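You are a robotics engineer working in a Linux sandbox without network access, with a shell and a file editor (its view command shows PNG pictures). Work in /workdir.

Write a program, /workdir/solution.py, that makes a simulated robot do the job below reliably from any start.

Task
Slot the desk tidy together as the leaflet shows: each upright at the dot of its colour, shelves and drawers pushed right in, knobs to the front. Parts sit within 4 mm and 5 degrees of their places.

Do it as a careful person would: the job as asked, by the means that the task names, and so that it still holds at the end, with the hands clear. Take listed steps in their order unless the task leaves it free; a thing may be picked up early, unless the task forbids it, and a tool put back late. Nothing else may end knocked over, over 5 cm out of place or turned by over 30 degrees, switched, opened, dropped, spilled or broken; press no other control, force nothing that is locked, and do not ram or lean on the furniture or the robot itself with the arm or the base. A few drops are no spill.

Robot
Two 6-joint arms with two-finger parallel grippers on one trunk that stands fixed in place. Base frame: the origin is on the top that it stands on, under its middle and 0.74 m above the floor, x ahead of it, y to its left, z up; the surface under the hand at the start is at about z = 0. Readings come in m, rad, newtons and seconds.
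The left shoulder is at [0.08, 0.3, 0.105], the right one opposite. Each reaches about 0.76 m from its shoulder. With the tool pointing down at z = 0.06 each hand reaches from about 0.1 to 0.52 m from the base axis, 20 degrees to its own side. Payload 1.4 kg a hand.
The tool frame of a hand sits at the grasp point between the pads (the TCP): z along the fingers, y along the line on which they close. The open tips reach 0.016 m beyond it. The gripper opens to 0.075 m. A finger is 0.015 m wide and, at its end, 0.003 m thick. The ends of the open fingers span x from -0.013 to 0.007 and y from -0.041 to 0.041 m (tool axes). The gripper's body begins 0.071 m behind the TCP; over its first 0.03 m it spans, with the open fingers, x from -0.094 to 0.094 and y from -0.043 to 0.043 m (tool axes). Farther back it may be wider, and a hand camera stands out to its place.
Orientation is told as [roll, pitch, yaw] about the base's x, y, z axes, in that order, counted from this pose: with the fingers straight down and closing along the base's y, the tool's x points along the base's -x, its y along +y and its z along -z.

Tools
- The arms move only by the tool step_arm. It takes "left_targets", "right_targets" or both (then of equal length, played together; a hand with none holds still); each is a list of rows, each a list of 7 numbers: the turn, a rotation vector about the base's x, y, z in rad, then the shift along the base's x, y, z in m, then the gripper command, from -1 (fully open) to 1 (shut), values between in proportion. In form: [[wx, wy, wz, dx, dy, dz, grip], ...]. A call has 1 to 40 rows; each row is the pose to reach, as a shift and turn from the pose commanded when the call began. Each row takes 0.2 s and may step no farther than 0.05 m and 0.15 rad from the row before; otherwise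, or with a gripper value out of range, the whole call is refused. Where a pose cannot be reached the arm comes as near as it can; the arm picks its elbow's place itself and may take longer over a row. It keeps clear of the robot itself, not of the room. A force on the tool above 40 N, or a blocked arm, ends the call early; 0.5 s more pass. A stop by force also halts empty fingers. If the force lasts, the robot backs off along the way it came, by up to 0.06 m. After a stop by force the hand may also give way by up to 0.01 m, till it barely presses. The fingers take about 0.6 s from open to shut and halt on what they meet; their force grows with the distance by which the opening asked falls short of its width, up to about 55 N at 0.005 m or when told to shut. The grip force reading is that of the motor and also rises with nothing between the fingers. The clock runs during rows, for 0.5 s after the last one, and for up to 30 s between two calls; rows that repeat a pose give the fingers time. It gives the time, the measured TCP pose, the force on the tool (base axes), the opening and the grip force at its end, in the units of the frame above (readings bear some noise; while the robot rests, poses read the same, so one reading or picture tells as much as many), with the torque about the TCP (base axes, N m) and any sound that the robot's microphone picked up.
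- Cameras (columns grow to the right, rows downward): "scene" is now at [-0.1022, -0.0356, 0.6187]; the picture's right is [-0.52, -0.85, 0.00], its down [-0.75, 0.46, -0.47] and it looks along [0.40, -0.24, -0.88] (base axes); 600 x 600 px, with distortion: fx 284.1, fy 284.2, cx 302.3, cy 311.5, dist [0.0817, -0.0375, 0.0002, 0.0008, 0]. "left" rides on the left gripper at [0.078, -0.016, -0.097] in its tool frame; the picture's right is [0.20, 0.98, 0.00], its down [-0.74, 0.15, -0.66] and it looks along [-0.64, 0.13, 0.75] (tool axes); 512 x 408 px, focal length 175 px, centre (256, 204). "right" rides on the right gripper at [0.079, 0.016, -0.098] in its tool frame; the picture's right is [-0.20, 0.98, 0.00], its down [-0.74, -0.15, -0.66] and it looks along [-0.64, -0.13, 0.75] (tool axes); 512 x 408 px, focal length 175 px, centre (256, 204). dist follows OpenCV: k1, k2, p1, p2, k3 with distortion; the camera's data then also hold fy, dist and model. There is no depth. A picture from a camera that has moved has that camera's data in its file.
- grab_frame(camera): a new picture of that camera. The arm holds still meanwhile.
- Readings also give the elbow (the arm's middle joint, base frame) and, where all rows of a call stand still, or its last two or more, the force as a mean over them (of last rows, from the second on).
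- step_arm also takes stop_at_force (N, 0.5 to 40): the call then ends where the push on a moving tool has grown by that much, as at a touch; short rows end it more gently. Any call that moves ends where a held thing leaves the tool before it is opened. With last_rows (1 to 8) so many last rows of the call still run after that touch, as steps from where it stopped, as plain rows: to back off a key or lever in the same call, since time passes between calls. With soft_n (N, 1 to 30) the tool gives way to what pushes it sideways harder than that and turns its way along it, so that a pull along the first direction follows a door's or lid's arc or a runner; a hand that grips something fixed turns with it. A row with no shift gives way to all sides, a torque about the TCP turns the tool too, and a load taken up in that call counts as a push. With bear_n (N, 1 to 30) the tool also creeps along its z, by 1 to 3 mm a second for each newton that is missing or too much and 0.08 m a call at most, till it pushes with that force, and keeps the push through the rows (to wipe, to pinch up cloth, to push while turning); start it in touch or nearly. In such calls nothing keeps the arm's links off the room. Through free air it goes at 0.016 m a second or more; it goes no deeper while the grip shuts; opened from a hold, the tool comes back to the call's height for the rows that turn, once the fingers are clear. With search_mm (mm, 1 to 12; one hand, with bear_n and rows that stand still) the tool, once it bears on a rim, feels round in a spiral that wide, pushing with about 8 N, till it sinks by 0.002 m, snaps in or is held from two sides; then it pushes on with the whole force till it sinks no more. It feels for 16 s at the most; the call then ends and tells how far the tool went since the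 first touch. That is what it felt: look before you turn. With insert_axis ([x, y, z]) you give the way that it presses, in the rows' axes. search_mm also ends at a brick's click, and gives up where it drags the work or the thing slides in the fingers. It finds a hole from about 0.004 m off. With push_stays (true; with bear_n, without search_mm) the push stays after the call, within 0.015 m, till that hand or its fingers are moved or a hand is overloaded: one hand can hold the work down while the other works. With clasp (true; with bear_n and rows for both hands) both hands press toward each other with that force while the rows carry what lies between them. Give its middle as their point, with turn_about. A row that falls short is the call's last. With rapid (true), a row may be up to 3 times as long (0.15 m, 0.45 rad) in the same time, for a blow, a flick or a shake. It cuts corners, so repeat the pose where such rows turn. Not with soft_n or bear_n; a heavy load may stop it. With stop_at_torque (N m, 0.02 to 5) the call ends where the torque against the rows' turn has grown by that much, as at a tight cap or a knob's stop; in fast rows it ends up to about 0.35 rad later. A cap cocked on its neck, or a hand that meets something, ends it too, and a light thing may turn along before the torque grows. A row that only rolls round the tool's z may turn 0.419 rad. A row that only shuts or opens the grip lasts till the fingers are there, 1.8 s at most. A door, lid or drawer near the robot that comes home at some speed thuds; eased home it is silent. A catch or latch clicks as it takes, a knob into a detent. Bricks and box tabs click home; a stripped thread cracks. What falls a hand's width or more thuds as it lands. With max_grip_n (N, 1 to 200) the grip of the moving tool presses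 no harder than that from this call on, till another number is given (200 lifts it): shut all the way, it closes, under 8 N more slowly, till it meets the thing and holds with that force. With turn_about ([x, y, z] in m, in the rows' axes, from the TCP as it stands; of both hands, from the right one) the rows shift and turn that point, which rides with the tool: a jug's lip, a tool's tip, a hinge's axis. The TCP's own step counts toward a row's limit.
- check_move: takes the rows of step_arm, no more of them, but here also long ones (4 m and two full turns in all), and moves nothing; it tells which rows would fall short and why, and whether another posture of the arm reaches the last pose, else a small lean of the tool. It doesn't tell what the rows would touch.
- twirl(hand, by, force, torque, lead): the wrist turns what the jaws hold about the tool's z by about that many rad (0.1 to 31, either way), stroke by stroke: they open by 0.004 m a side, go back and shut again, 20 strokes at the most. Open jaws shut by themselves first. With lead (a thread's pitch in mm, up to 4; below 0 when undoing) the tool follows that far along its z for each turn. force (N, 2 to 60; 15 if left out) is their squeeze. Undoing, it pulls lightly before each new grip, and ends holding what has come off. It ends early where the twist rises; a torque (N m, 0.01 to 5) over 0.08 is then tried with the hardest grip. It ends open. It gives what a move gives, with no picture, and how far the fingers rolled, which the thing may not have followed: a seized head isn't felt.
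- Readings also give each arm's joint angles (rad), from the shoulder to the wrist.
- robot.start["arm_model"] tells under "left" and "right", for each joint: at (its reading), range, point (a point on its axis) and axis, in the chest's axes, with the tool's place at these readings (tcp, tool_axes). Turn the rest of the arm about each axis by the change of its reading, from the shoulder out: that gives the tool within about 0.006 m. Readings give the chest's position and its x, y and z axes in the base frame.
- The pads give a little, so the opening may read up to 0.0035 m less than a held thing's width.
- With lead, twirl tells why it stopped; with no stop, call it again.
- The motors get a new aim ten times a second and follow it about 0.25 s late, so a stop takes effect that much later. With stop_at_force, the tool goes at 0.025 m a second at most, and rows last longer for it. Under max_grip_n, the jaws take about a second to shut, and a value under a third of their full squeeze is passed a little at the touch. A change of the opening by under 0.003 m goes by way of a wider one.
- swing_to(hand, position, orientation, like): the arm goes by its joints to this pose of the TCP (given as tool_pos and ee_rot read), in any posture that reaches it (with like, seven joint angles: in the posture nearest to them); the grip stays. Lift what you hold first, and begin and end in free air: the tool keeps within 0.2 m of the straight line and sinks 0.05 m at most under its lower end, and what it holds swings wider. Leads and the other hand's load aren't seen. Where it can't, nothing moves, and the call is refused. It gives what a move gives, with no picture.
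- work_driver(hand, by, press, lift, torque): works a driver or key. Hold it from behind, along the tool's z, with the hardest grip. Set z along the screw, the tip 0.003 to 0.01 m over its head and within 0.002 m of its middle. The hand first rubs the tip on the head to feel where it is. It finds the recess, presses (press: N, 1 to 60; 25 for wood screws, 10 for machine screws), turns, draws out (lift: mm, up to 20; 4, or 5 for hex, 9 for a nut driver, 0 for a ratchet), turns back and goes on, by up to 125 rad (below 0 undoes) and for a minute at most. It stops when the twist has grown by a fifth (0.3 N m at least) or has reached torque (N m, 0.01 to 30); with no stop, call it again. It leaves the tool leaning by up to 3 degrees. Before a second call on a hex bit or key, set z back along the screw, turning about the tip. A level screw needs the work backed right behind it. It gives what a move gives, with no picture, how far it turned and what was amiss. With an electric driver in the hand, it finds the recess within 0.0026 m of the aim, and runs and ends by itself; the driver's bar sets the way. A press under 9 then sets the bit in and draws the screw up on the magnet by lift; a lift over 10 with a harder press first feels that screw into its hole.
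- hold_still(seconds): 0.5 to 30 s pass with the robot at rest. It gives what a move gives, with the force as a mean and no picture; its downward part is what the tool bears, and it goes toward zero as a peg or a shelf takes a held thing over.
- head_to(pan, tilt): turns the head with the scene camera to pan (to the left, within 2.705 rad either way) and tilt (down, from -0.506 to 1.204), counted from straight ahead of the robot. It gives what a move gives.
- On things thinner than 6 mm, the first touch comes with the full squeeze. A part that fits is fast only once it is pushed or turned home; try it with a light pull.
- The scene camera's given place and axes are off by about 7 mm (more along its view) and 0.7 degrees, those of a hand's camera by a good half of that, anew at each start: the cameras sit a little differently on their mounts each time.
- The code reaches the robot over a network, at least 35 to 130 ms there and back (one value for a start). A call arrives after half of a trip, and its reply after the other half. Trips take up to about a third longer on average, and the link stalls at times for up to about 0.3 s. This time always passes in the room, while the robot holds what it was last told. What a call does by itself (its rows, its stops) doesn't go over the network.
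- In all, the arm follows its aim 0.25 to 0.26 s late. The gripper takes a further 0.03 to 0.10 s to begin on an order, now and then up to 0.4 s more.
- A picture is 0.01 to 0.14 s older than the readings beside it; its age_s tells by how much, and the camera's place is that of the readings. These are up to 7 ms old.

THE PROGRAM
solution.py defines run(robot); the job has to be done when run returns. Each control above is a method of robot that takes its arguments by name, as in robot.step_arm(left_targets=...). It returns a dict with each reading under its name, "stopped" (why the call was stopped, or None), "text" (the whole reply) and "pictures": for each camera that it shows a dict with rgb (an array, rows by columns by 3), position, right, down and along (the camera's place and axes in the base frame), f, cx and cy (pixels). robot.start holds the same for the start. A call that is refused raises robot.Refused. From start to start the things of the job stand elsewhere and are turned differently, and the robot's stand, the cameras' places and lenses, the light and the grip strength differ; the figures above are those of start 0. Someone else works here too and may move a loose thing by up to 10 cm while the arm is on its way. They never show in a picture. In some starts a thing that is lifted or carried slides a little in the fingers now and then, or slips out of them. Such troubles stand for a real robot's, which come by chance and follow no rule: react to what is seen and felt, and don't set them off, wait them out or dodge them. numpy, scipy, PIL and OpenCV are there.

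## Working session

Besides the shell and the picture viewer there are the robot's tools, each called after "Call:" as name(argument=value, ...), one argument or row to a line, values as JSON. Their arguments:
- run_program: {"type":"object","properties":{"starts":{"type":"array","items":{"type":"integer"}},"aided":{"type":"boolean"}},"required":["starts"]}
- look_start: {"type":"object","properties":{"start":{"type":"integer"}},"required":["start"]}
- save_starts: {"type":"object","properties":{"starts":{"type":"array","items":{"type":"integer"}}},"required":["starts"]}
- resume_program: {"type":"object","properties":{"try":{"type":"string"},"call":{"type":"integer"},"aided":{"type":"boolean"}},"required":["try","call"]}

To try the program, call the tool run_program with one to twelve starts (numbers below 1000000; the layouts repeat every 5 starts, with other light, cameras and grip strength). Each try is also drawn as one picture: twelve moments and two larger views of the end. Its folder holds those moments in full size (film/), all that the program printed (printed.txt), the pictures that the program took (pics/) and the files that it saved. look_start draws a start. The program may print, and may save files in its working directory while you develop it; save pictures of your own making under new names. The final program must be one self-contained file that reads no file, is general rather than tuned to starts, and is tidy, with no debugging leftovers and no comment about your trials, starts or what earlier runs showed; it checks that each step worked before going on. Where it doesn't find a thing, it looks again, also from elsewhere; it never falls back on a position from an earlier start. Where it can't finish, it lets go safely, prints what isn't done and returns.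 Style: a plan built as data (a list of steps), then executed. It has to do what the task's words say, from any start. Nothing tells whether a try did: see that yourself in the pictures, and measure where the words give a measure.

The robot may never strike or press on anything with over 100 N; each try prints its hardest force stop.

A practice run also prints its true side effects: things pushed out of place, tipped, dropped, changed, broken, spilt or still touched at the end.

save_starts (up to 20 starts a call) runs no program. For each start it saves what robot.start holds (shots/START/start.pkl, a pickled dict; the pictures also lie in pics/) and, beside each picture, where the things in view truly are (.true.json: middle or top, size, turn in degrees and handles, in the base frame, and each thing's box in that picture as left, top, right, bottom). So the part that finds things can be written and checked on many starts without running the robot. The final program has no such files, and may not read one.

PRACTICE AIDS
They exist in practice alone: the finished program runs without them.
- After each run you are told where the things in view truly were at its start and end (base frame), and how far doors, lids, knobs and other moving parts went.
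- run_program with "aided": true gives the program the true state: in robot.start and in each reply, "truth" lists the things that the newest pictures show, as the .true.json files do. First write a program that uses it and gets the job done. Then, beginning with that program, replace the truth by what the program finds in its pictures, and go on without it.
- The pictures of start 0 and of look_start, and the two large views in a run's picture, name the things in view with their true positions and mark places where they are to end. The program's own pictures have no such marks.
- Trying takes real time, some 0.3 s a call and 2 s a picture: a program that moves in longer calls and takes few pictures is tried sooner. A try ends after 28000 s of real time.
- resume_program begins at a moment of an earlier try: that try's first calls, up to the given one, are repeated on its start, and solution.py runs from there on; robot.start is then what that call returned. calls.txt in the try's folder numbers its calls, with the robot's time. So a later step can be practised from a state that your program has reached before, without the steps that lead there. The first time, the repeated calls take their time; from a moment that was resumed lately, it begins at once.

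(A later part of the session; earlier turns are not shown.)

```bash
cd /workdir; cat src/d_vision.py
```

```text
# ---------------------------------------------------------------- pictures

TABLE = np.array([(0.05, -0.93), (0.56, 0.93)])
HEADINGS = np.arange(-174, 0, 12) * DEG


class View:
    """A picture with its lens, and the camera's pose as read and as believed."""

    def __init__(self, picture):
        self.rgb = cv2.GaussianBlur(picture["rgb"].astype(np.float32), (0, 0), 0.5)
        self.focal = np.array([picture["f"], picture.get("fy", picture["f"])])
        self.centre = np.array([picture["cx"], picture["cy"]]) - 0.5
        self.dist = np.array(picture.get("dist", np.zeros(5)), float)
        axes = Rotation.from_matrix(np.c_[picture["right"], picture["down"], picture["along"]])
        self.read = frame(axes.as_matrix(), picture["position"])
        self.pose = self.read.copy()
        self.size = np.array(self.rgb.shape[1::-1])
        self.blind = np.zeros(self.rgb.shape[:2], bool)

    def pixels(self, points):
        """Where points given in the camera's frame fall in the picture."""
        flat = points[..., :2] / np.maximum(points[..., 2:], 1e-3)
        if self.dist.any():
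            k1, k2, p1, p2, _ = self.dist
            x, y = flat[..., 0], flat[..., 1]
            r2 = np.minimum(x * x + y * y, 2.0)
            scale = 1 + k1 * r2 + k2 * r2 * r2
            flat = np.stack([x * scale + 2 * p1 * x * y + p2 * (r2 + 2 * x * x),
                             y * scale + 2 * p2 * x * y + p1 * (r2 + 2 * y * y)], axis=-1)
        return flat * self.focal + self.centre

    def rays(self, pixels):
        """Directions in the camera's frame, with a depth of one."""
        flat = (np.asarray(pixels, float) - self.centre) / self.focal
        if self.dist.any():
            flat = cv2.undistortPoints(flat.reshape(-1, 1, 2), np.eye(3), self.dist).reshape(flat.shape)
        return np.concatenate([flat, np.ones(flat.shape[:-1] + (1,))], axis=-1)

    def shows(self, pixels, border=2):
        inside = np.all((pixels > border) & (pixels < self.size - 1 - border), axis=-1)
        column, row = np.moveaxis(np.clip(np.round(pixels), 0, self.size - 1).astype(int), -1, 0)
        return inside & ~self.blind[row, column]

    def colours(self, pixels):
        mesh = pixels.reshape(len(pixels), -1, 2).astype(np.float32)
        found = cv2.remap(self.rgb, mesh, None, cv2.INTER_CUBIC, borderMode=cv2.BORDER_REPLICATE)
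        return found.reshape(pixels.shape[:-1] + (3,))

    def covered(self, lumps, rim):
        """The pixels that convex lumps (sets of points in the base frame) cover, widened by a rim."""
        mask = np.zeros(self.blind.shape, np.uint8)
        for lump in lumps:
            local = apply(inverse(self.pose), lump)
            if local[:, 2].max() > 0.01:
                pixels = np.clip(self.pixels(local[local[:, 2] > 0.01]), -3000, 3000)
                cv2.fillConvexPoly(mask, cv2.convexHull(pixels.round().astype(np.int32)), 1)
        return cv2.dilate(mask, np.ones((2 * rim + 1,) * 2, np.uint8)) > 0

    @cached_property
    def likeness(self):
        """How much each pixel looks like each paint, with the light judged by the table's wood."""
        tint = np.log(self.rgb + 8)
        wood = (np.diff(tint, axis=2) < -0.15).all(2) & ~self.blind
        if wood.sum() > 2000:
            tint += np.log(np.add(PAINTS["table"], 8)) - np.median(tint[wood], axis=0)
        likeness = []
        for name, rgb in PAINTS.items():
            miss = tint - np.log(np.add(rgb, 8), dtype=np.float32)
            light = miss.mean(2)
            hue = np.sum((miss - light[..., None]) ** 2, axis=2) / (0.12 if name in SLOT_X else 0.08) ** 2
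            likeness.append(np.exp(-0.5 * (hue + ((light - np.clip(light, -1.1, 0.4)) / 0.15) ** 2)))
        return np.stack(likeness, axis=-1)

    def likeness_at(self, points, hidden):
        """The likeness to each paint at points of the base frame; zero where these cannot be seen."""
        local = apply(inverse(self.pose), points)
        pixels = self.pixels(local)
        column, row = np.moveaxis(np.clip(np.round(pixels), 0, self.size - 1).astype(int), -1, 0)
        seen = (local[..., 2] > 0.03) & self.shows(pixels) & ~hidden[row, column]
        return self.likeness[row, column] * seen[..., None]


def sketch(bodies, eye, size=36):
    """The points that an eye sees on some bodies, their paints, and points on the table all round them."""
    corners = np.concatenate([apply(pose, shape.hull.corners) for shape, pose in bodies])
    shadow = eye + (corners - eye) * eye[2] / np.maximum(eye[2] - corners[:, 2:], 0.2 * eye[2])
    ground = grid(*np.linspace(shadow.min(0) - 0.02, shadow.max(0) + 0.02, size).T[:2], [0.0])
    reach, _, paint, _ = cast(bodies, eye, ground - eye)
    hit = paint >= 0
    near = cv2.dilate(hit.reshape(size, size).astype(np.uint8), np.ones((5, 5))).ravel() > 0
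    random = np.random.default_rng(0)
    on, off = (random.permutation(np.flatnonzero(chosen))[:count] for chosen, count in ((hit, 140), (near & ~hit, 90)))
    return eye + (ground - eye)[on] * reach[on, None], paint[on], ground[off]


def colour_votes(likeness, paints, around):
    """How much the likenesses speak for paints at points on a thing, or for bare table at points around it."""
    table = likeness[..., PAINT_INDEX["table"]]
    if around:
        return table - likeness[..., np.setdiff1d(paints, PAINT_INDEX["pine"])].max(-1, initial=0)
    return np.take_along_axis(likeness, np.broadcast_to(paints, table.shape)[..., None], -1)[..., 0] - table


def likely_spots(view, bodies, hidden, area, count):
    """The spots in an area of the table (two corners) at which the colours of rigidly joined bodies show best."""
    cell, pad = 8 * MM, 42
    xs, ys = (np.arange(round(low / cell) - pad, round(high / cell) + pad) * cell for low, high in zip(*area))
    points, paints, _ = sketch(bodies, np.array([0, -0.25, 0.7]))
    ring = sketch(bodies, 5 * Z)[2]
    levels = np.round(points[:, 2] / 0.012).astype(int)
    planes = {level: view.likeness_at(grid(xs, ys, [0.012 * level]).reshape(len(xs), len(ys), 3), hidden)
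              for level in {0, *levels}}
    layers = {key: colour_votes(planes[key[0]], key[1], False) / len(points) for key in set(zip(levels, paints))}
    bare = np.maximum(*(colour_votes(planes[level], paints, True) for level in (0, levels.max())))
    maps = [layers[key] for key in zip(levels, paints)] + [bare / len(ring)] * len(ring)
    score = np.zeros((len(HEADINGS), len(xs) - 2 * pad, len(ys) - 2 * pad), np.float32)
    for total, yaw in zip(score, HEADINGS):
        cells = np.clip(np.round(apply(spin(z=yaw), np.r_[points, ring])[:, :2] / cell).astype(int), -pad, pad) + pad
        for layer, (i, j) in zip(maps, cells):
            total += layer[i:i + total.shape[0], j:j + total.shape[1]]
    score, spots = score.max(0), []
    for _ in range(count):
        i, j = np.unravel_index(score.argmax(), score.shape)
        spots.append((xs[i + pad], ys[j + pad]))
        score[max(i - 4, 0):i + 5, max(j - 4, 0):j + 5] = -np.inf
    return spots


def likely_places(view, bodies, hidden, area, count):
    """Poses on the table at which the bodies' silhouette best suits the picture, each with its score."""
    moves, places = grid(*[np.arange(-5, 6) * 5 * MM] * 2, [0.0]), []
    for (x, y), yaw in product(likely_spots(view, bodies, hidden, area, 4), HEADINGS):
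        place = on_table(x, y, yaw)
        points, paints, ring = sketch([(shape, place @ pose) for shape, pose in bodies], view.pose[:3, 3])
        if len(points) > 20:
            score = sum(colour_votes(view.likeness_at(dots + moves[:, None], hidden), paints, around).mean(1)
                        for dots, around in ((points, False), (ring, True))) / 2
            places.append((score.max(), shift(*moves[score.argmax()]) @ place))
    return sorted(places, key=lambda entry: -entry[0])[:count]


def freedom(pivot, shifts_mm, turns_deg):
    """Twists (columns) for shifts along and turns about the axes of a pivot pose, each one spread large."""
    axes, origin = pivot[:3, :3].T, pivot[:3, 3]
    twists = np.r_[np.c_[axes, 0 * axes] * MM, np.c_[cross(origin, axes), axes] * DEG]
    spreads = np.r_[np.broadcast_to(shifts_mm, 3), np.broadcast_to(turns_deg, 3)].astype(float)
    return (twists * spreads[:, None])[spreads > 0].T


def screw(twist):
    """The motion that a twist leads to."""
    move, rotation = twist[:3], twist[3:]
    bent = cross(rotation, move)
    return frame(turn(rotation), move + bent / 2 + cross(rotation, bent) / 6)


def unscrew(motion):
    """The twist that leads to a small motion."""
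    rotation = turn_vector(motion)
    return np.r_[motion[:3, 3] - cross(rotation, motion[:3, 3]) / 2, rotation]


class Outline:
    """The visible edge points of some bodies in a view, and the picture's edges found across each."""

    def __init__(self, view, bodies, others, reach):
        eye = inverse(view.pose)
        bodies = [(shape, eye @ pose) for shape, pose in bodies]
        scene = bodies + [(shape, eye @ pose) for shape, pose in others]
        points = np.concatenate([apply(pose, shape.points) for shape, pose in bodies])
        tangents = np.concatenate([shape.tangents @ pose[:3, :3].T for shape, pose in bodies])
        pixels = view.pixels(points)
        along = view.pixels(points + tangents * Shape.SPACING) - pixels
        length = norm(along) + 1e-9
        thinned = np.diff(np.floor(np.cumsum(np.minimum(length / 2.5, 1))), prepend=0) > 0
        keep = np.flatnonzero(thinned & (points[:, 2] > 0.03) & view.shows(pixels))
        keep = keep[(1 - cast(scene, np.zeros(3), points[keep])[0]) * norm(points[keep]) < 0.4 * MM]
        self.view, self.count = view, len(keep)
        self.points, self.pixels = points[keep], pixels[keep]
        along = along[keep] / length[keep, None]
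        self.normals = along[:, ::-1] * (1, -1)
        if self.count:
            self.find_edges(along, self.expected_contrast(scene, eye), reach)

    def expected_contrast(self, scene, eye):
        """The change of log colour across each edge; none where the background is unknown."""
        up, height = eye[:3, 2], self.view.pose[2, 3]
        rays = self.view.rays(np.r_[self.pixels + 0.6 * self.normals, self.pixels - 0.6 * self.normals])
        _, normal, paint, _ = cast(scene, np.zeros(3), rays)
        colour = PAINT_RGB[paint] * (0.58 + 0.42 * np.maximum(normal @ up, -0.3))[:, None]
        ground = apply(self.view.pose, rays * (height / np.maximum(-rays @ up, 1e-6))[:, None])
        on_top = (paint < 0) & np.all((ground[:, :2] > TABLE[0]) & (ground[:, :2] < TABLE[1]), axis=1)
        colour[paint < 0] = np.nan
        colour[on_top] = PAINTS["table"]
        return np.nan_to_num(np.log(colour[:self.count] / colour[self.count:]))

    def find_edges(self, along, contrast, reach):
        steps = np.arange(-reach - 1, reach + 1.01, 0.5)
        lines = self.pixels[:, None] + steps[None, :, None] * self.normals[:, None]
        colour = np.maximum(sum(self.view.colours(lines + k * along[:, None]) for k in (-1, 0, 1)) / 3, 0)
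        slope = norm(colour[:, 2:] - colour[:, :-2]) * self.view.shows(lines[:, 1:-1], 0)
        before, peak, after = slope[:, :-2], slope[:, 1:-1], slope[:, 2:]
        place = steps[2:-2] + 0.25 * (after - before) / np.maximum(2 * peak - before - after, 1e-6)
        size = peak * 170 / (colour[:, 2:-2].mean(2) + 35)
        strength = np.where((peak >= before) & (peak > after) & (peak > 3.5), 1 - 150 / (size ** 2 + 150), 0)
        change = np.log((colour[:, 4:] + 8) / (colour[:, :-4] + 8))
        light = contrast.mean(1, keepdims=True)
        hue = norm(contrast - light)[:, None]
        same_hue = np.clip(np.einsum("nsc,nc->ns", change, contrast - light) / (0.2 * hue ** 2 + 1e-9), 0, 1)
        same_light = (change.sum(2) * light > 0) | (np.abs(light) < np.where(hue > 0.2, 0.6, 0.3))
        strength *= np.where(hue > 0.2, same_hue, 1) * same_light
        best = np.argsort(-strength, axis=1)[:, :2 + reach // 2]
        self.weight = np.clip(np.hypot(hue / 0.45, light / 0.7), 0.2, 1)[:, 0]
        self.strength = np.take_along_axis(strength, best, 1)
        self.offset = np.where(self.strength > 0, np.take_along_axis(place, best, 1), 1e3)

    def travel(self, motion):
        """How far each point goes across its edge, in pixels, if the bodies move so in the camera's frame."""
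        return np.sum((self.view.pixels(apply(motion, self.points)) - self.pixels) * self.normals, axis=1)

    def slopes(self, twists):
        return np.stack([self.travel(screw(twist * 0.01)) * 100 for twist in twists.T], axis=1)

    def support(self, travel, width):
        """Each point's best edge: how well it fits, and how far off it lies."""
        miss = self.offset - travel[:, None]
        match = self.strength * np.exp(-0.5 * (miss / width) ** 2)
        best = match.argmax(1)
        rows = np.arange(self.count)
        return match[rows, best], miss[rows, best]

    def search(self, twists, reach, start):
        """The amounts of the twists that lay the most points on edges."""
        slopes = self.slopes(twists).astype(np.float32)
        steps = np.arange(-reach - 1, reach + 1.01, 0.5)
        random = np.random.default_rng(0)
        rows = (np.arange(self.count) * len(steps)).astype(np.int32)
        seeds, spread = -start[None], 1.0
        for width, draws in ((2.0, 2500), (1.6, 800), (1.2, 600), (0.9, 500), (0.8, 400)):
            match = self.strength[:, None] * np.exp(-0.5 * ((self.offset[:, None] - steps[:, None]) / width) ** 2)
            table = (match.max(2) * self.weight[:, None]).ravel()
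            tries = seeds[random.integers(len(seeds), size=draws)]
            tries = np.r_[seeds, 0 * seeds[:1], tries + spread * random.normal(size=tries.shape)]
            cells = np.clip(2 * (tries.astype(np.float32) @ slopes.T + reach + 1) + 0.5, 0, len(steps) - 1)
            score = table[cells.astype(np.int32) + rows].sum(1) / self.weight.sum()
            score -= 0.004 * np.sum((tries + start) ** 2, axis=1)
            seeds, spread = tries[np.argsort(-score)[:12]], spread * 0.42
        return seeds[0]


class HeldOutline(Outline):
    """The outline of a part in the fingers: its shading is unknown, and its few cross edges tell the most."""

    def expected_contrast(self, scene, eye):
        return np.zeros((self.count, 3))

    def find_edges(self, along, contrast, reach):
        super().find_edges(along, contrast, reach)
        rarity = np.sum((self.normals @ self.normals.T) ** 8, axis=1) ** -0.75
        self.weight = 0.6 * rarity / rarity.mean()


class Fit:
    """Lays the edges of rigidly joined bodies on those of a picture.

    twists (base frame) tell how the bodies may lie off their given poses. motion is the correction,
    quality the share of the visible outline that was found, and count the number of points on it.
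    """

    def __init__(self, view, bodies, twists, others=(), reach=10, traced=Outline):
        eye = inverse(view.pose)
        rotation = eye[:3, :3]
        turns = rotation @ twists[3:]
        local = np.r_[rotation @ twists[:3] + cross(eye[:3, 3], turns.T).T, turns]
        self.amounts = np.zeros(twists.shape[1])
        self.motion, self.quality, self.count = np.eye(4), 0.0, 0
        self.doubt = twists @ twists.T
        for span in ([reach] if reach > 3 else []) + [3, 2]:
            outline = traced(view, [(shape, self.motion @ pose) for shape, pose in bodies], others, span)
            if outline.count < 12:
                self.quality = 0.0
                return
            step = outline.search(local, span, self.amounts) if span > 3 else 0 * self.amounts
            slopes = outline.slopes(local)
            for width in (1.0, 0.8, 0.6, 0.5) if span > 2 else (0.5, 0.45, 0.4):
                match, miss = outline.support(outline.travel(screw(local @ step)), width)
                weighted = slopes.T * match * outline.weight / 0.6 ** 2
                firmness = weighted @ slopes + np.eye(len(step))
                step = step + np.linalg.solve(firmness, weighted @ np.clip(miss, -3, 3) - self.amounts - step)
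            self.amounts = self.amounts + step
            self.motion = screw(twists @ step) @ self.motion
        match, self.miss = outline.support(outline.travel(screw(local @ step)), 0.8)
        self.outline, self.match, self.count = outline, match, outline.count
        self.quality = np.average(match, weights=outline.weight)
        self.doubt = twists @ np.linalg.solve(firmness, twists.T)
```

```bash
cd /workdir; cat src/e_kin.py src/f_room.py src/g_arm.py
```

```text
# ---------------------------------------------------------------- the arm's geometry

JOINT_RANGE = np.array([[-2.583, -1.536, 0.035, -1.536, 0.035, -2.06], [3.019, 2.06, 3.054, 1.536, 3.107, 2.06]])
JOINT_LEVER = np.array([0.4, 0.45, 0.4, 0.28, 0.22, 0.12])
TOOL_DOWN = np.diag([-1.0, 1.0, -1.0])
UPPER_ARM, FOREARM, WRIST_DROP = 0.264, np.array([0.245, 0.0, 0.06]), 0.074
TOOL_FROM_WRIST = np.array([0.044, 0.0, 0.1662])


def about(axis, angles):
    """Rotation matrices about one of the three axes."""
    first, second = (axis + 1) % 3, (axis + 2) % 3
    matrix = np.zeros(np.shape(angles) + (3, 3))
    matrix[..., axis, axis] = 1
    matrix[..., first, first] = matrix[..., second, second] = np.cos(angles)
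    matrix[..., second, first] = np.sin(angles)
    matrix[..., first, second] = -np.sin(angles)
    return matrix


class Linkage:
    """Six joint angles to a tool pose and back, for one or many at a time."""

    def __init__(self, hand):
        self.side = 1 if hand == "left" else -1
        self.foot = np.array([0.06, 0.3 * self.side, 0.105])
        self.column = Hull(grid((-0.09, 0.055), (-0.055, 0.055), (-0.105, 0.035)) + self.foot)

    def unfold(self, joints):
        """The tool's pose, and the places of the shoulder, the elbow and the two wrist joints."""
        q = np.moveaxis(np.asarray(joints), -1, 0)
        swung = about(2, -self.side * q[0])
        wrist = swung @ about(1, q[1] + q[2] + q[3] - np.pi)
        places = [self.foot + 0.02 * swung[..., 0]]
        places.append(places[-1] + UPPER_ARM * (swung @ about(1, q[1]))[..., 2])
        places.append(places[-1] + swung @ about(1, q[1] + q[2] - np.pi / 2) @ FOREARM)
        places.append(places[-1] - WRIST_DROP * wrist[..., 2])
        pose = np.zeros(q.shape[1:] + (4, 4))
        pose[..., :3, :3] = wrist @ about(0, self.side * (q[4] - np.pi / 2)) @ about(2, self.side * q[5]) @ TOOL_DOWN
        pose[..., :3, 3] = places[-1] + pose[..., :3, :3] @ TOOL_FROM_WRIST
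        pose[..., 3, 3] = 1
        return pose, np.stack(places, axis=-2)

    def pose(self, joints):
        return self.unfold(joints)[0]

    def twists(self, joints):
        """How the hand moves for a small turn of each joint (columns)."""
        change = (self.pose(joints + 1e-6 * np.eye(6)) @ inverse(self.pose(joints)) - np.eye(4)) / 1e-6
        return change[:, [0, 1, 2, 2, 0, 1], [3, 3, 3, 1, 2, 0]].T

    def joints(self, pose):
        """The joint angles of a pose; not-a-number where the arm is too short."""
        wrist = pose[..., :3, 3] - pose[..., :3, :3] @ TOOL_FROM_WRIST - self.foot
        swing = np.arctan2(wrist[..., 1], wrist[..., 0])
        local = about(2, -swing) @ pose[..., :3, :3] @ TOOL_DOWN
        pitch = np.arctan2(local[..., 0, 2], local[..., 2, 2])
        out = norm(wrist[..., :2]) - 0.02 + WRIST_DROP * np.sin(pitch)
        up = wrist[..., 2] + WRIST_DROP * np.cos(pitch)
        span, lower = np.hypot(out, up), norm(FOREARM)
        with np.errstate(invalid="ignore"):
            shoulder = np.arctan2(out, up) - np.arccos((UPPER_ARM ** 2 + span ** 2 - lower ** 2) / (2 * UPPER_ARM * span))
            elbow = np.arccos((span ** 2 - UPPER_ARM ** 2 - lower ** 2) / (2 * UPPER_ARM * lower))
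        elbow = elbow + np.arctan2(FOREARM[2], FOREARM[0])
        return np.stack([-self.side * swing, shoulder, elbow, pitch + np.pi - shoulder - elbow,
                         np.pi / 2 - self.side * np.arcsin(np.clip(local[..., 1, 2], -1, 1)),
                         self.side * np.arctan2(local[..., 1, 0], local[..., 1, 1])], axis=-1)

    def eased(self, pose, room=0.06):
        """The pose, leaned outward about its tool point as little as gives the joints some room."""
        outward = (pose[:3, 3] - self.foot) * (1, 1, 0)
        axis = cross(outward, Z) / norm(outward)
        poses = np.array([frame(turn(axis * lean * DEG) @ pose[:3, :3], pose[:3, 3]) for lean in range(21)])
        return poses[np.argmax(np.minimum(leeway(self.joints(poses)), room))]


def leeway(joints):
    """How far the nearest joint is from the end of its travel or the arm from full stretch, in rad."""
    room = np.minimum(joints - JOINT_RANGE[0], JOINT_RANGE[1] - joints)
    room[..., 2] = np.minimum(room[..., 2], joints[..., 2] - 0.5)
    return np.nan_to_num(room.min(-1), nan=-1.0)


# ---------------------------------------------------------------- the things on the table, and ways round them

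class Thing:
    """Something that stands on the table, sits in another thing or is held by an arm.

    seat is its pose in its carrier, or as the last picture showed it; place is the best guess from all
    pictures of where it stands on the table.
    """

    def __init__(self, name, shape):
        self.name, self.shape = name, shape
        self.carrier, self.seat, self.place = None, None, None

    def put(self, carrier, seat):
        self.carrier, self.seat = carrier, seat
        self.place = flattened(seat) if carrier is None else None

    def correct(self, amounts):
        if self.place is not None:
            self.put(None, screw(self.twists @ amounts) @ self.place)

    @property
    def twists(self):
        return freedom(self.place, (1, 1, 0), (0, 0, 1))

    @property
    def pose(self):
        return self.seat if self.carrier is None else self.carrier.pose @ self.seat

    @property
    def root(self):
        return self.carrier.root if isinstance(self.carrier, Thing) else self

    @property
    def body(self):
        return self.shape, self.pose

    @property
    def obstacle(self):
        return self.shape.hull, self.pose


def rod(first, last, radius):
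    """A hull round a straight stretch."""
    ball = np.r_[np.eye(3), -np.eye(3), grid(*[(-0.6, 0.6)] * 3)] * radius
    return Hull(np.r_[first + ball, last + ball])


LINK_RADIUS, CAMERA_RADIUS, FAR = 0.045, 0.022, 0.04
TRUNK = [rod(0 * Z, 0.04 * Z, 0.06), rod(0.04 * Z, np.array([-0.12, 0, 0.6]), 0.04)]
LEAFLET_ZONE = Hull(np.array([(x, y, z) for x, z in ((0.505, 0), (0.6, 0.27), (0.8, 0.27), (0.8, 0)) for y in (-1, 1)]))
WALL = Hull(grid((0.72, 0.9), (-1.5, 1.5), (0, 1.5)))
FIXTURES = [(hull, np.eye(4)) for hull in TRUNK + [LEAFLET_ZONE, WALL]]


@cache
def gripper_skin(opening_mm):
    """Points all over the fingers and the gripper's body, in the tool's frame."""
    return np.concatenate([Hull(lump).dots((7 if lump[:, 2].min() > -0.07 else 16) * MM)
                           for lump in gripper_lumps(opening_mm * MM)])


def least_gaps(points, radius, obstacles):
    """For each row of points with their radii: the least distance to any of some (hull, pose) pairs."""
    gaps, radius = np.full(len(points), FAR), np.broadcast_to(radius, points.shape[1])
    by_axis = np.ascontiguousarray(np.moveaxis(points, -1, 0), np.float32)
    reach = (radius + FAR).astype(np.float32)
    for hull, pose in obstacles:
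        corners, inside = apply(pose, hull.corners).astype(np.float32), True
        for values, low, high in zip(by_axis, corners.min(0), corners.max(0)):
            inside = inside & (values > low - reach) & (values < high + reach)
        row, point = np.nonzero(inside)
        if len(row):
            np.minimum.at(gaps, row, hull.distance(apply(inverse(pose), points[row, point])) - radius[point])
    return gaps


class Sweep:
    """How near an arm, with its fingers at some opening and its load, comes to the table and some obstacles."""

    def __init__(self, arm, obstacles, opening, load=()):
        self.link, self.obstacles = arm.link, obstacles
        skin = [gripper_skin(round(opening / MM))] + [apply(seat, shape.hull.dots(12 * MM)) for shape, seat in load]
        stalk = np.linspace(arm.mount[:3, 3], (-0.02, 0, -0.13), 4)
        self.skin = np.concatenate(skin + [stalk])
        self.radius = np.r_[np.zeros(len(self.skin) - 4), [CAMERA_RADIUS] * 4, [LINK_RADIUS] * 13]

    def gaps(self, joints):
        """The least distance for each row of joint angles."""
        pose, places = self.link.unfold(joints)
        steps = np.linspace(0, 1, 6)[:, None]
        points = np.concatenate([self.skin @ pose[:, :3, :3].transpose(0, 2, 1) + pose[:, None, :3, 3],
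                                 places[:, :1] + steps[1:] * (places[:, 1:2] - places[:, :1]),
                                 places[:, 1:2] + steps * (places[:, 2:3] - places[:, 1:2]),
                                 places[:, 3:], (places[:, 2:3] + places[:, 3:]) / 2], axis=1)
        own = least_gaps(points[:, :len(self.skin)], self.radius[:len(self.skin)], [(self.link.column, np.eye(4))])
        return np.min([least_gaps(points, self.radius, self.obstacles), own,
                       (points[..., 2] - self.radius).min(1) + 2 * MM], axis=0)

    def exits(self, joints):
        """Joint angles on straight lines out from a pose: up, and along the gap between the fingers."""
        pose = self.link.pose(joints)
        along = cross(pose[:3, 1], Z)
        poses = [shift(*far * (ahead * along + up * Z)) @ pose @ spin(y=far * lean)
                 for ahead, up in ((0, 1), (1, 0.1), (-1, 0.1), (0.7, 0.7), (-0.7, 0.7))
                 for far in (0.04, 0.1) for lean in (-3, 0, 3)]
        joints = self.link.joints(np.array(poses))
        return joints[leeway(joints) > 0]


class Route:
    """A search for a way through joint space that keeps a margin, or near its ends as much as they have."""

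    def __init__(self, sweep, first, last, margin):
        self.sweep, self.ends, self.margin = sweep, np.array([first, last]), margin
        self.end_gaps = sweep.gaps(self.ends)
        self.random = np.random.default_rng(0)

    def is_free(self, joints):
        spare = norm((joints[:, None] - self.ends) * JOINT_LEVER) * 0.08 + self.end_gaps - 3 * MM
        return self.sweep.gaps(joints) >= np.minimum(spare.min(1), self.margin)

    def joins(self, first, last):
        line = np.linspace(first, last, 2 + int(np.abs(last - first) @ JOINT_LEVER / 0.02))
        return self.is_free(line[2::5]).all() and self.is_free(line).all() if len(line) > 8 else self.is_free(line).all()

    def grow(self, tree):
        """Adds free branches to a tree, which is a list of ways from its root."""
        tips, count = np.array([way[-1] for way in tree]), 24
        chosen = self.random.integers(len(tree))
        line = self.ends[0] + self.random.uniform(0, 1, (count, 1)) * (self.ends[1] - self.ends[0])
        aims = np.r_[line + self.random.normal((0, -0.3, -0.2, -0.2, 0, 0), (0.4, 0.4, 0.4, 0.6, 0.3, 0.4), (count, 6)),
                     self.sweep.exits(tips[chosen])[::1 if len(tree) == 1 else 2]]
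        parents = norm((aims[:, None] - tips) * JOINT_LEVER).argmin(1)
        parents[count:] = chosen
        steps = np.clip(aims, JOINT_RANGE[0] + 0.04, JOINT_RANGE[1] - 0.04) - tips[parents]
        steps *= np.minimum(1, 0.2 / (np.abs(steps) @ JOINT_LEVER + 1e-9))[:, None]
        lines = tips[parents, None] + np.linspace(0.1, 1, 10)[:, None] * steps[:, None]
        reached = self.is_free(lines.reshape(-1, 6)).reshape(-1, 10).cumprod(1).sum(1)
        grown = [tree[parent] + [line[free - 1]] for parent, line, free in zip(parents, lines, reached) if free > 2]
        tree += grown
        return grown

    def shortened(self, way):
        for _ in range(3):
            points = [*np.linspace(way[:-1], way[1:], 3, endpoint=False, axis=1).reshape(-1, 6), way[-1]]
            way, here = [points[0]], 0
            while here < len(points) - 1:
                here = next((k for k in range(len(points) - 1, here + 1, -1) if self.joins(points[here], points[k])), here + 1)
                way.append(points[here])
            way = way[::-1]
        return way[::-1]

    def corners(self, rounds):
        """The corners of a free way, or None."""
        if self.joins(*self.ends):
            return self.ends
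        trees = [[[end]] for end in self.ends]
        for side in islice(cycle((0, 1)), rounds):
            grown, others = self.grow(trees[side]), trees[1 - side]
            tips = np.array([way[-1] for way in others])
            for near in [grown[index] for index in self.random.permutation(len(grown))[:8]]:
                far = others[np.argmin(norm((tips - near[-1]) * JOINT_LEVER) + self.random.uniform(0, 0.15, len(tips)))]
                if self.joins(near[-1], far[-1]):
                    return self.shortened((near + far[::-1])[::1 - 2 * side])
        debug("route failed", self.margin, self.end_gaps, [len(tree) for tree in trees], *self.ends)
        return None


# ---------------------------------------------------------------- moving an arm

FRICTION = np.array([6, 14, 14, 12.5, 11.5, 11.5]) * 1e-3
STIFFNESS = np.array([80, 80, 80, 10, 10, 10.0])
WIDEST = 0.075


class Trouble(Exception):
    """A step cannot go on as it was meant to."""


class Arm:
    """One arm, steered by its true joint angles: the readings plus offsets that the pictures teach.

    aim is the command, less the arm's sag. way tells in which direction each joint last moved, and band
    by how much its command has to lead it against its friction.
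    """

    def __init__(self, robot, hand):
        self.robot, self.hand, self.link = robot, hand, Linkage(hand)
        self.offsets = np.zeros(6)
        self.take(robot.start)
        self.aim, self.way, self.band = self.reading, np.zeros(6), FRICTION.copy()
        self.width = self.opening
        self.given_mount = inverse(self.pose) @ View(robot.start["pictures"][hand]).read
        self.mount, self.calibrated = self.given_mount, False

    def take(self, reply):
        rotation = Rotation.from_euler("xyz", reply[self.hand + "_ee_rot"]).as_matrix() @ TOOL_DOWN
        self.reading = self.link.joints(frame(rotation, reply[self.hand + "_tool_pos"]))
        self.opening = reply[self.hand + "_opening"]
        self.force = np.array(reply[self.hand + "_contact_force"])
        self.reply = reply

    @property
    def joints(self):
        return self.reading + self.offsets

    @property
    def pose(self):
        return self.link.pose(self.joints)

    @property
    def camera(self):
        return self.pose @ self.mount

    @property
    def twists(self):
        return self.link.twists(self.joints) * DEG

    def correct(self, amounts):
        self.offsets = self.offsets + amounts * DEG

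    def send(self, commands):
        """Plays rows of joint angles; tells whether they all ran."""
        commands = list(np.clip(np.array(commands) - self.offsets, JOINT_RANGE[0] + 0.005, JOINT_RANGE[1] - 0.005))
        while commands:
            rows = [self.aim]
            while commands and len(rows) <= 40:
                step = pose_twist(inverse(self.link.pose(rows[-1])) @ self.link.pose(commands[0]))
                size = max(norm(step[:3]) / 0.042, norm(step[3:]) / 0.13)
                rows.append(commands.pop(0) if size <= 1 else rows[-1] + (commands[0] - rows[-1]) / np.ceil(size))
            start, *poses = self.link.pose(np.array(rows))
            grip = np.clip(1 - 2 * self.width / WIDEST, -1, 1)
            targets = [[*turn_vector(pose @ inverse(start)), *(pose - start)[:3, 3], grip] for pose in poses]
            self.take(self.robot.step_arm(**{self.hand + "_targets": np.array(targets).tolist()}))
            self.aim = rows[-1]
            trace(self)
            if self.reply["stopped"] or "out of reach" in self.reply["text"]:
                self.aim, self.way = self.reading, np.zeros(6)
            if self.reply["stopped"]:
                return False
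        return True

    def follow(self, path):
        """Goes along rows of joint angles, leading each joint by what its friction swallows."""
        commands, before = [], self.joints
        for joints in path:
            onward = (joints - before) * self.way > 0
            moving = onward | (np.abs(joints - before) > 1.2e-3)
            self.way = np.where(moving, np.sign(joints - before), self.way)
            before = np.where(moving, joints, before)
            commands.append(joints + self.way * self.band)
        return self.send(commands + commands[-1:])

    def move(self, path):
        """Follows a path through free air, and learns from where the joints come to rest."""
        way, start = self.way, self.joints
        if not self.follow(path):
            raise Trouble(f"the {self.hand} arm was stopped on its way")
        if np.abs(self.joints - start).max() < 0.06:
            surplus = (self.aim - self.reading) * self.way - self.band
            self.band = np.clip(self.band + 0.12 * surplus * (way * self.way < 0), 0.6 * FRICTION, 1.5 * FRICTION)
        self.aim = np.where(self.way != 0, self.reading + self.way * self.band, self.aim)

    def solve(self, poses):
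        joints = self.link.joints(np.array(poses))
        if leeway(joints).min() < -0.08:
            raise Trouble(f"the {self.hand} arm cannot reach there")
        return joints

    def straight(self, pose, step=0.008):
        """Joint angles along the straight line to a pose."""
        start = self.pose
        twist = pose_twist(inverse(start) @ pose)
        count = 1 + int(max(norm(twist[:3]), 0.2 * norm(twist[3:])) / step)
        return self.solve([between(start, pose, (k + 1) / count) for k in range(count)])

    def glide(self, pose, step=0.008):
        self.move(self.straight(pose, step))

    def settle(self, pose, point=(0, 0, 0), tolerance=0.9 * MM):
        """In free air: goes straight to a pose and trims the joints until a point of the tool is there."""
        for _ in range(4):
            self.glide(pose)
            miss = max(norm(apply(self.pose, point) - apply(pose, point)),
                       0.12 * norm(turn_vector(inverse(pose) @ self.pose)))
            debug("  settle", (self.link.joints(pose) - self.joints) * 1000, self.way, round(miss / MM, 2))
            if miss < tolerance:
                break

    def press(self, poses, point, forces):
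        """In touch: goes on from the first of some poses, the soft joints wound up to push at a point of the tool."""
        path, commands = self.solve(poses), []
        for pose, before, joints, force in zip(poses[1:], path, path[1:], forces[1:]):
            twists = self.link.twists(joints)
            giving = np.linalg.solve(twists, np.r_[force * 0.3 * MM, 0, 0, 0])
            lead = np.clip((joints - before + giving) / 6e-4, -1, 1) * self.band
            commands.append(joints + lead + np.r_[force, cross(apply(pose, point), force)] @ twists / STIFFNESS)
        self.way = np.zeros(6)
        if not self.send(commands + commands[-1:]):
            raise Trouble(f"the {self.hand} arm was stopped")

    def relax(self):
        self.way = np.zeros(6)
        self.send([self.joints] * 2)

    def set_fingers(self, width):
        if width != self.width:
            self.width = width
            self.send([self.aim + self.offsets] * 3)

    def find_fingers(self, view):
        """Learns from a picture of the open fingers where the camera truly sits."""
        view.pose = self.given_mount
        fingers = [(Wires(finger_lines(self.hand, self.opening)), np.eye(4))]
        fit = Fit(view, fingers, freedom(view.pose, (3, 3, 5), 0.3), reach=30)
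        debug("fingers", self.hand, round(fit.quality, 2), tw(inverse(view.pose) @ inverse(fit.motion) @ view.pose))
        if fit.quality > 0.6:
            self.mount, self.calibrated = inverse(fit.motion) @ self.given_mount, True

    def look(self):
        view = View(self.robot.grab_frame(camera=self.hand)["pictures"][self.hand])
        self.reading = self.link.joints(view.read @ inverse(self.given_mount))
        if not self.calibrated and self.opening > 0.06:
            self.find_fingers(view)
        view.pose = self.camera
        view.blind = view.covered(apply(self.pose, gripper_lumps(self.opening)), 1)
        return view

    def hulls(self):
        pose, places = self.link.unfold(self.joints)
        links = [rod(first, last, LINK_RADIUS) for first, last in zip(places, places[1:])]
        hand = Hull(np.r_[gripper_lumps(self.opening).reshape(-1, 3), self.mount[None, :3, 3] + (0.02, 0, 0)])
        return [(hull, np.eye(4)) for hull in [self.link.column] + links] + [(hand, pose)]


class Head:
    """The scene camera, with what the pictures teach about how it sits."""

    def __init__(self, robot, arms):
        self.robot, self.arms = robot, arms
        self.read, self.fix = np.eye(4), np.eye(4)

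    @property
    def camera(self):
        return self.read @ self.fix

    @property
    def twists(self):
        return freedom(self.camera, 1, 1)

    def correct(self, amounts):
        self.fix = self.fix @ twist_pose(amounts * np.repeat((MM, DEG), 3))

    def look(self):
        view = View(self.robot.grab_frame(camera="scene")["pictures"]["scene"])
        self.read = view.read
        view.pose = self.camera
        view.blind = view.covered([apply(pose, hull.corners) for arm in self.arms for hull, pose in arm.hulls()], 4)
        return view
```

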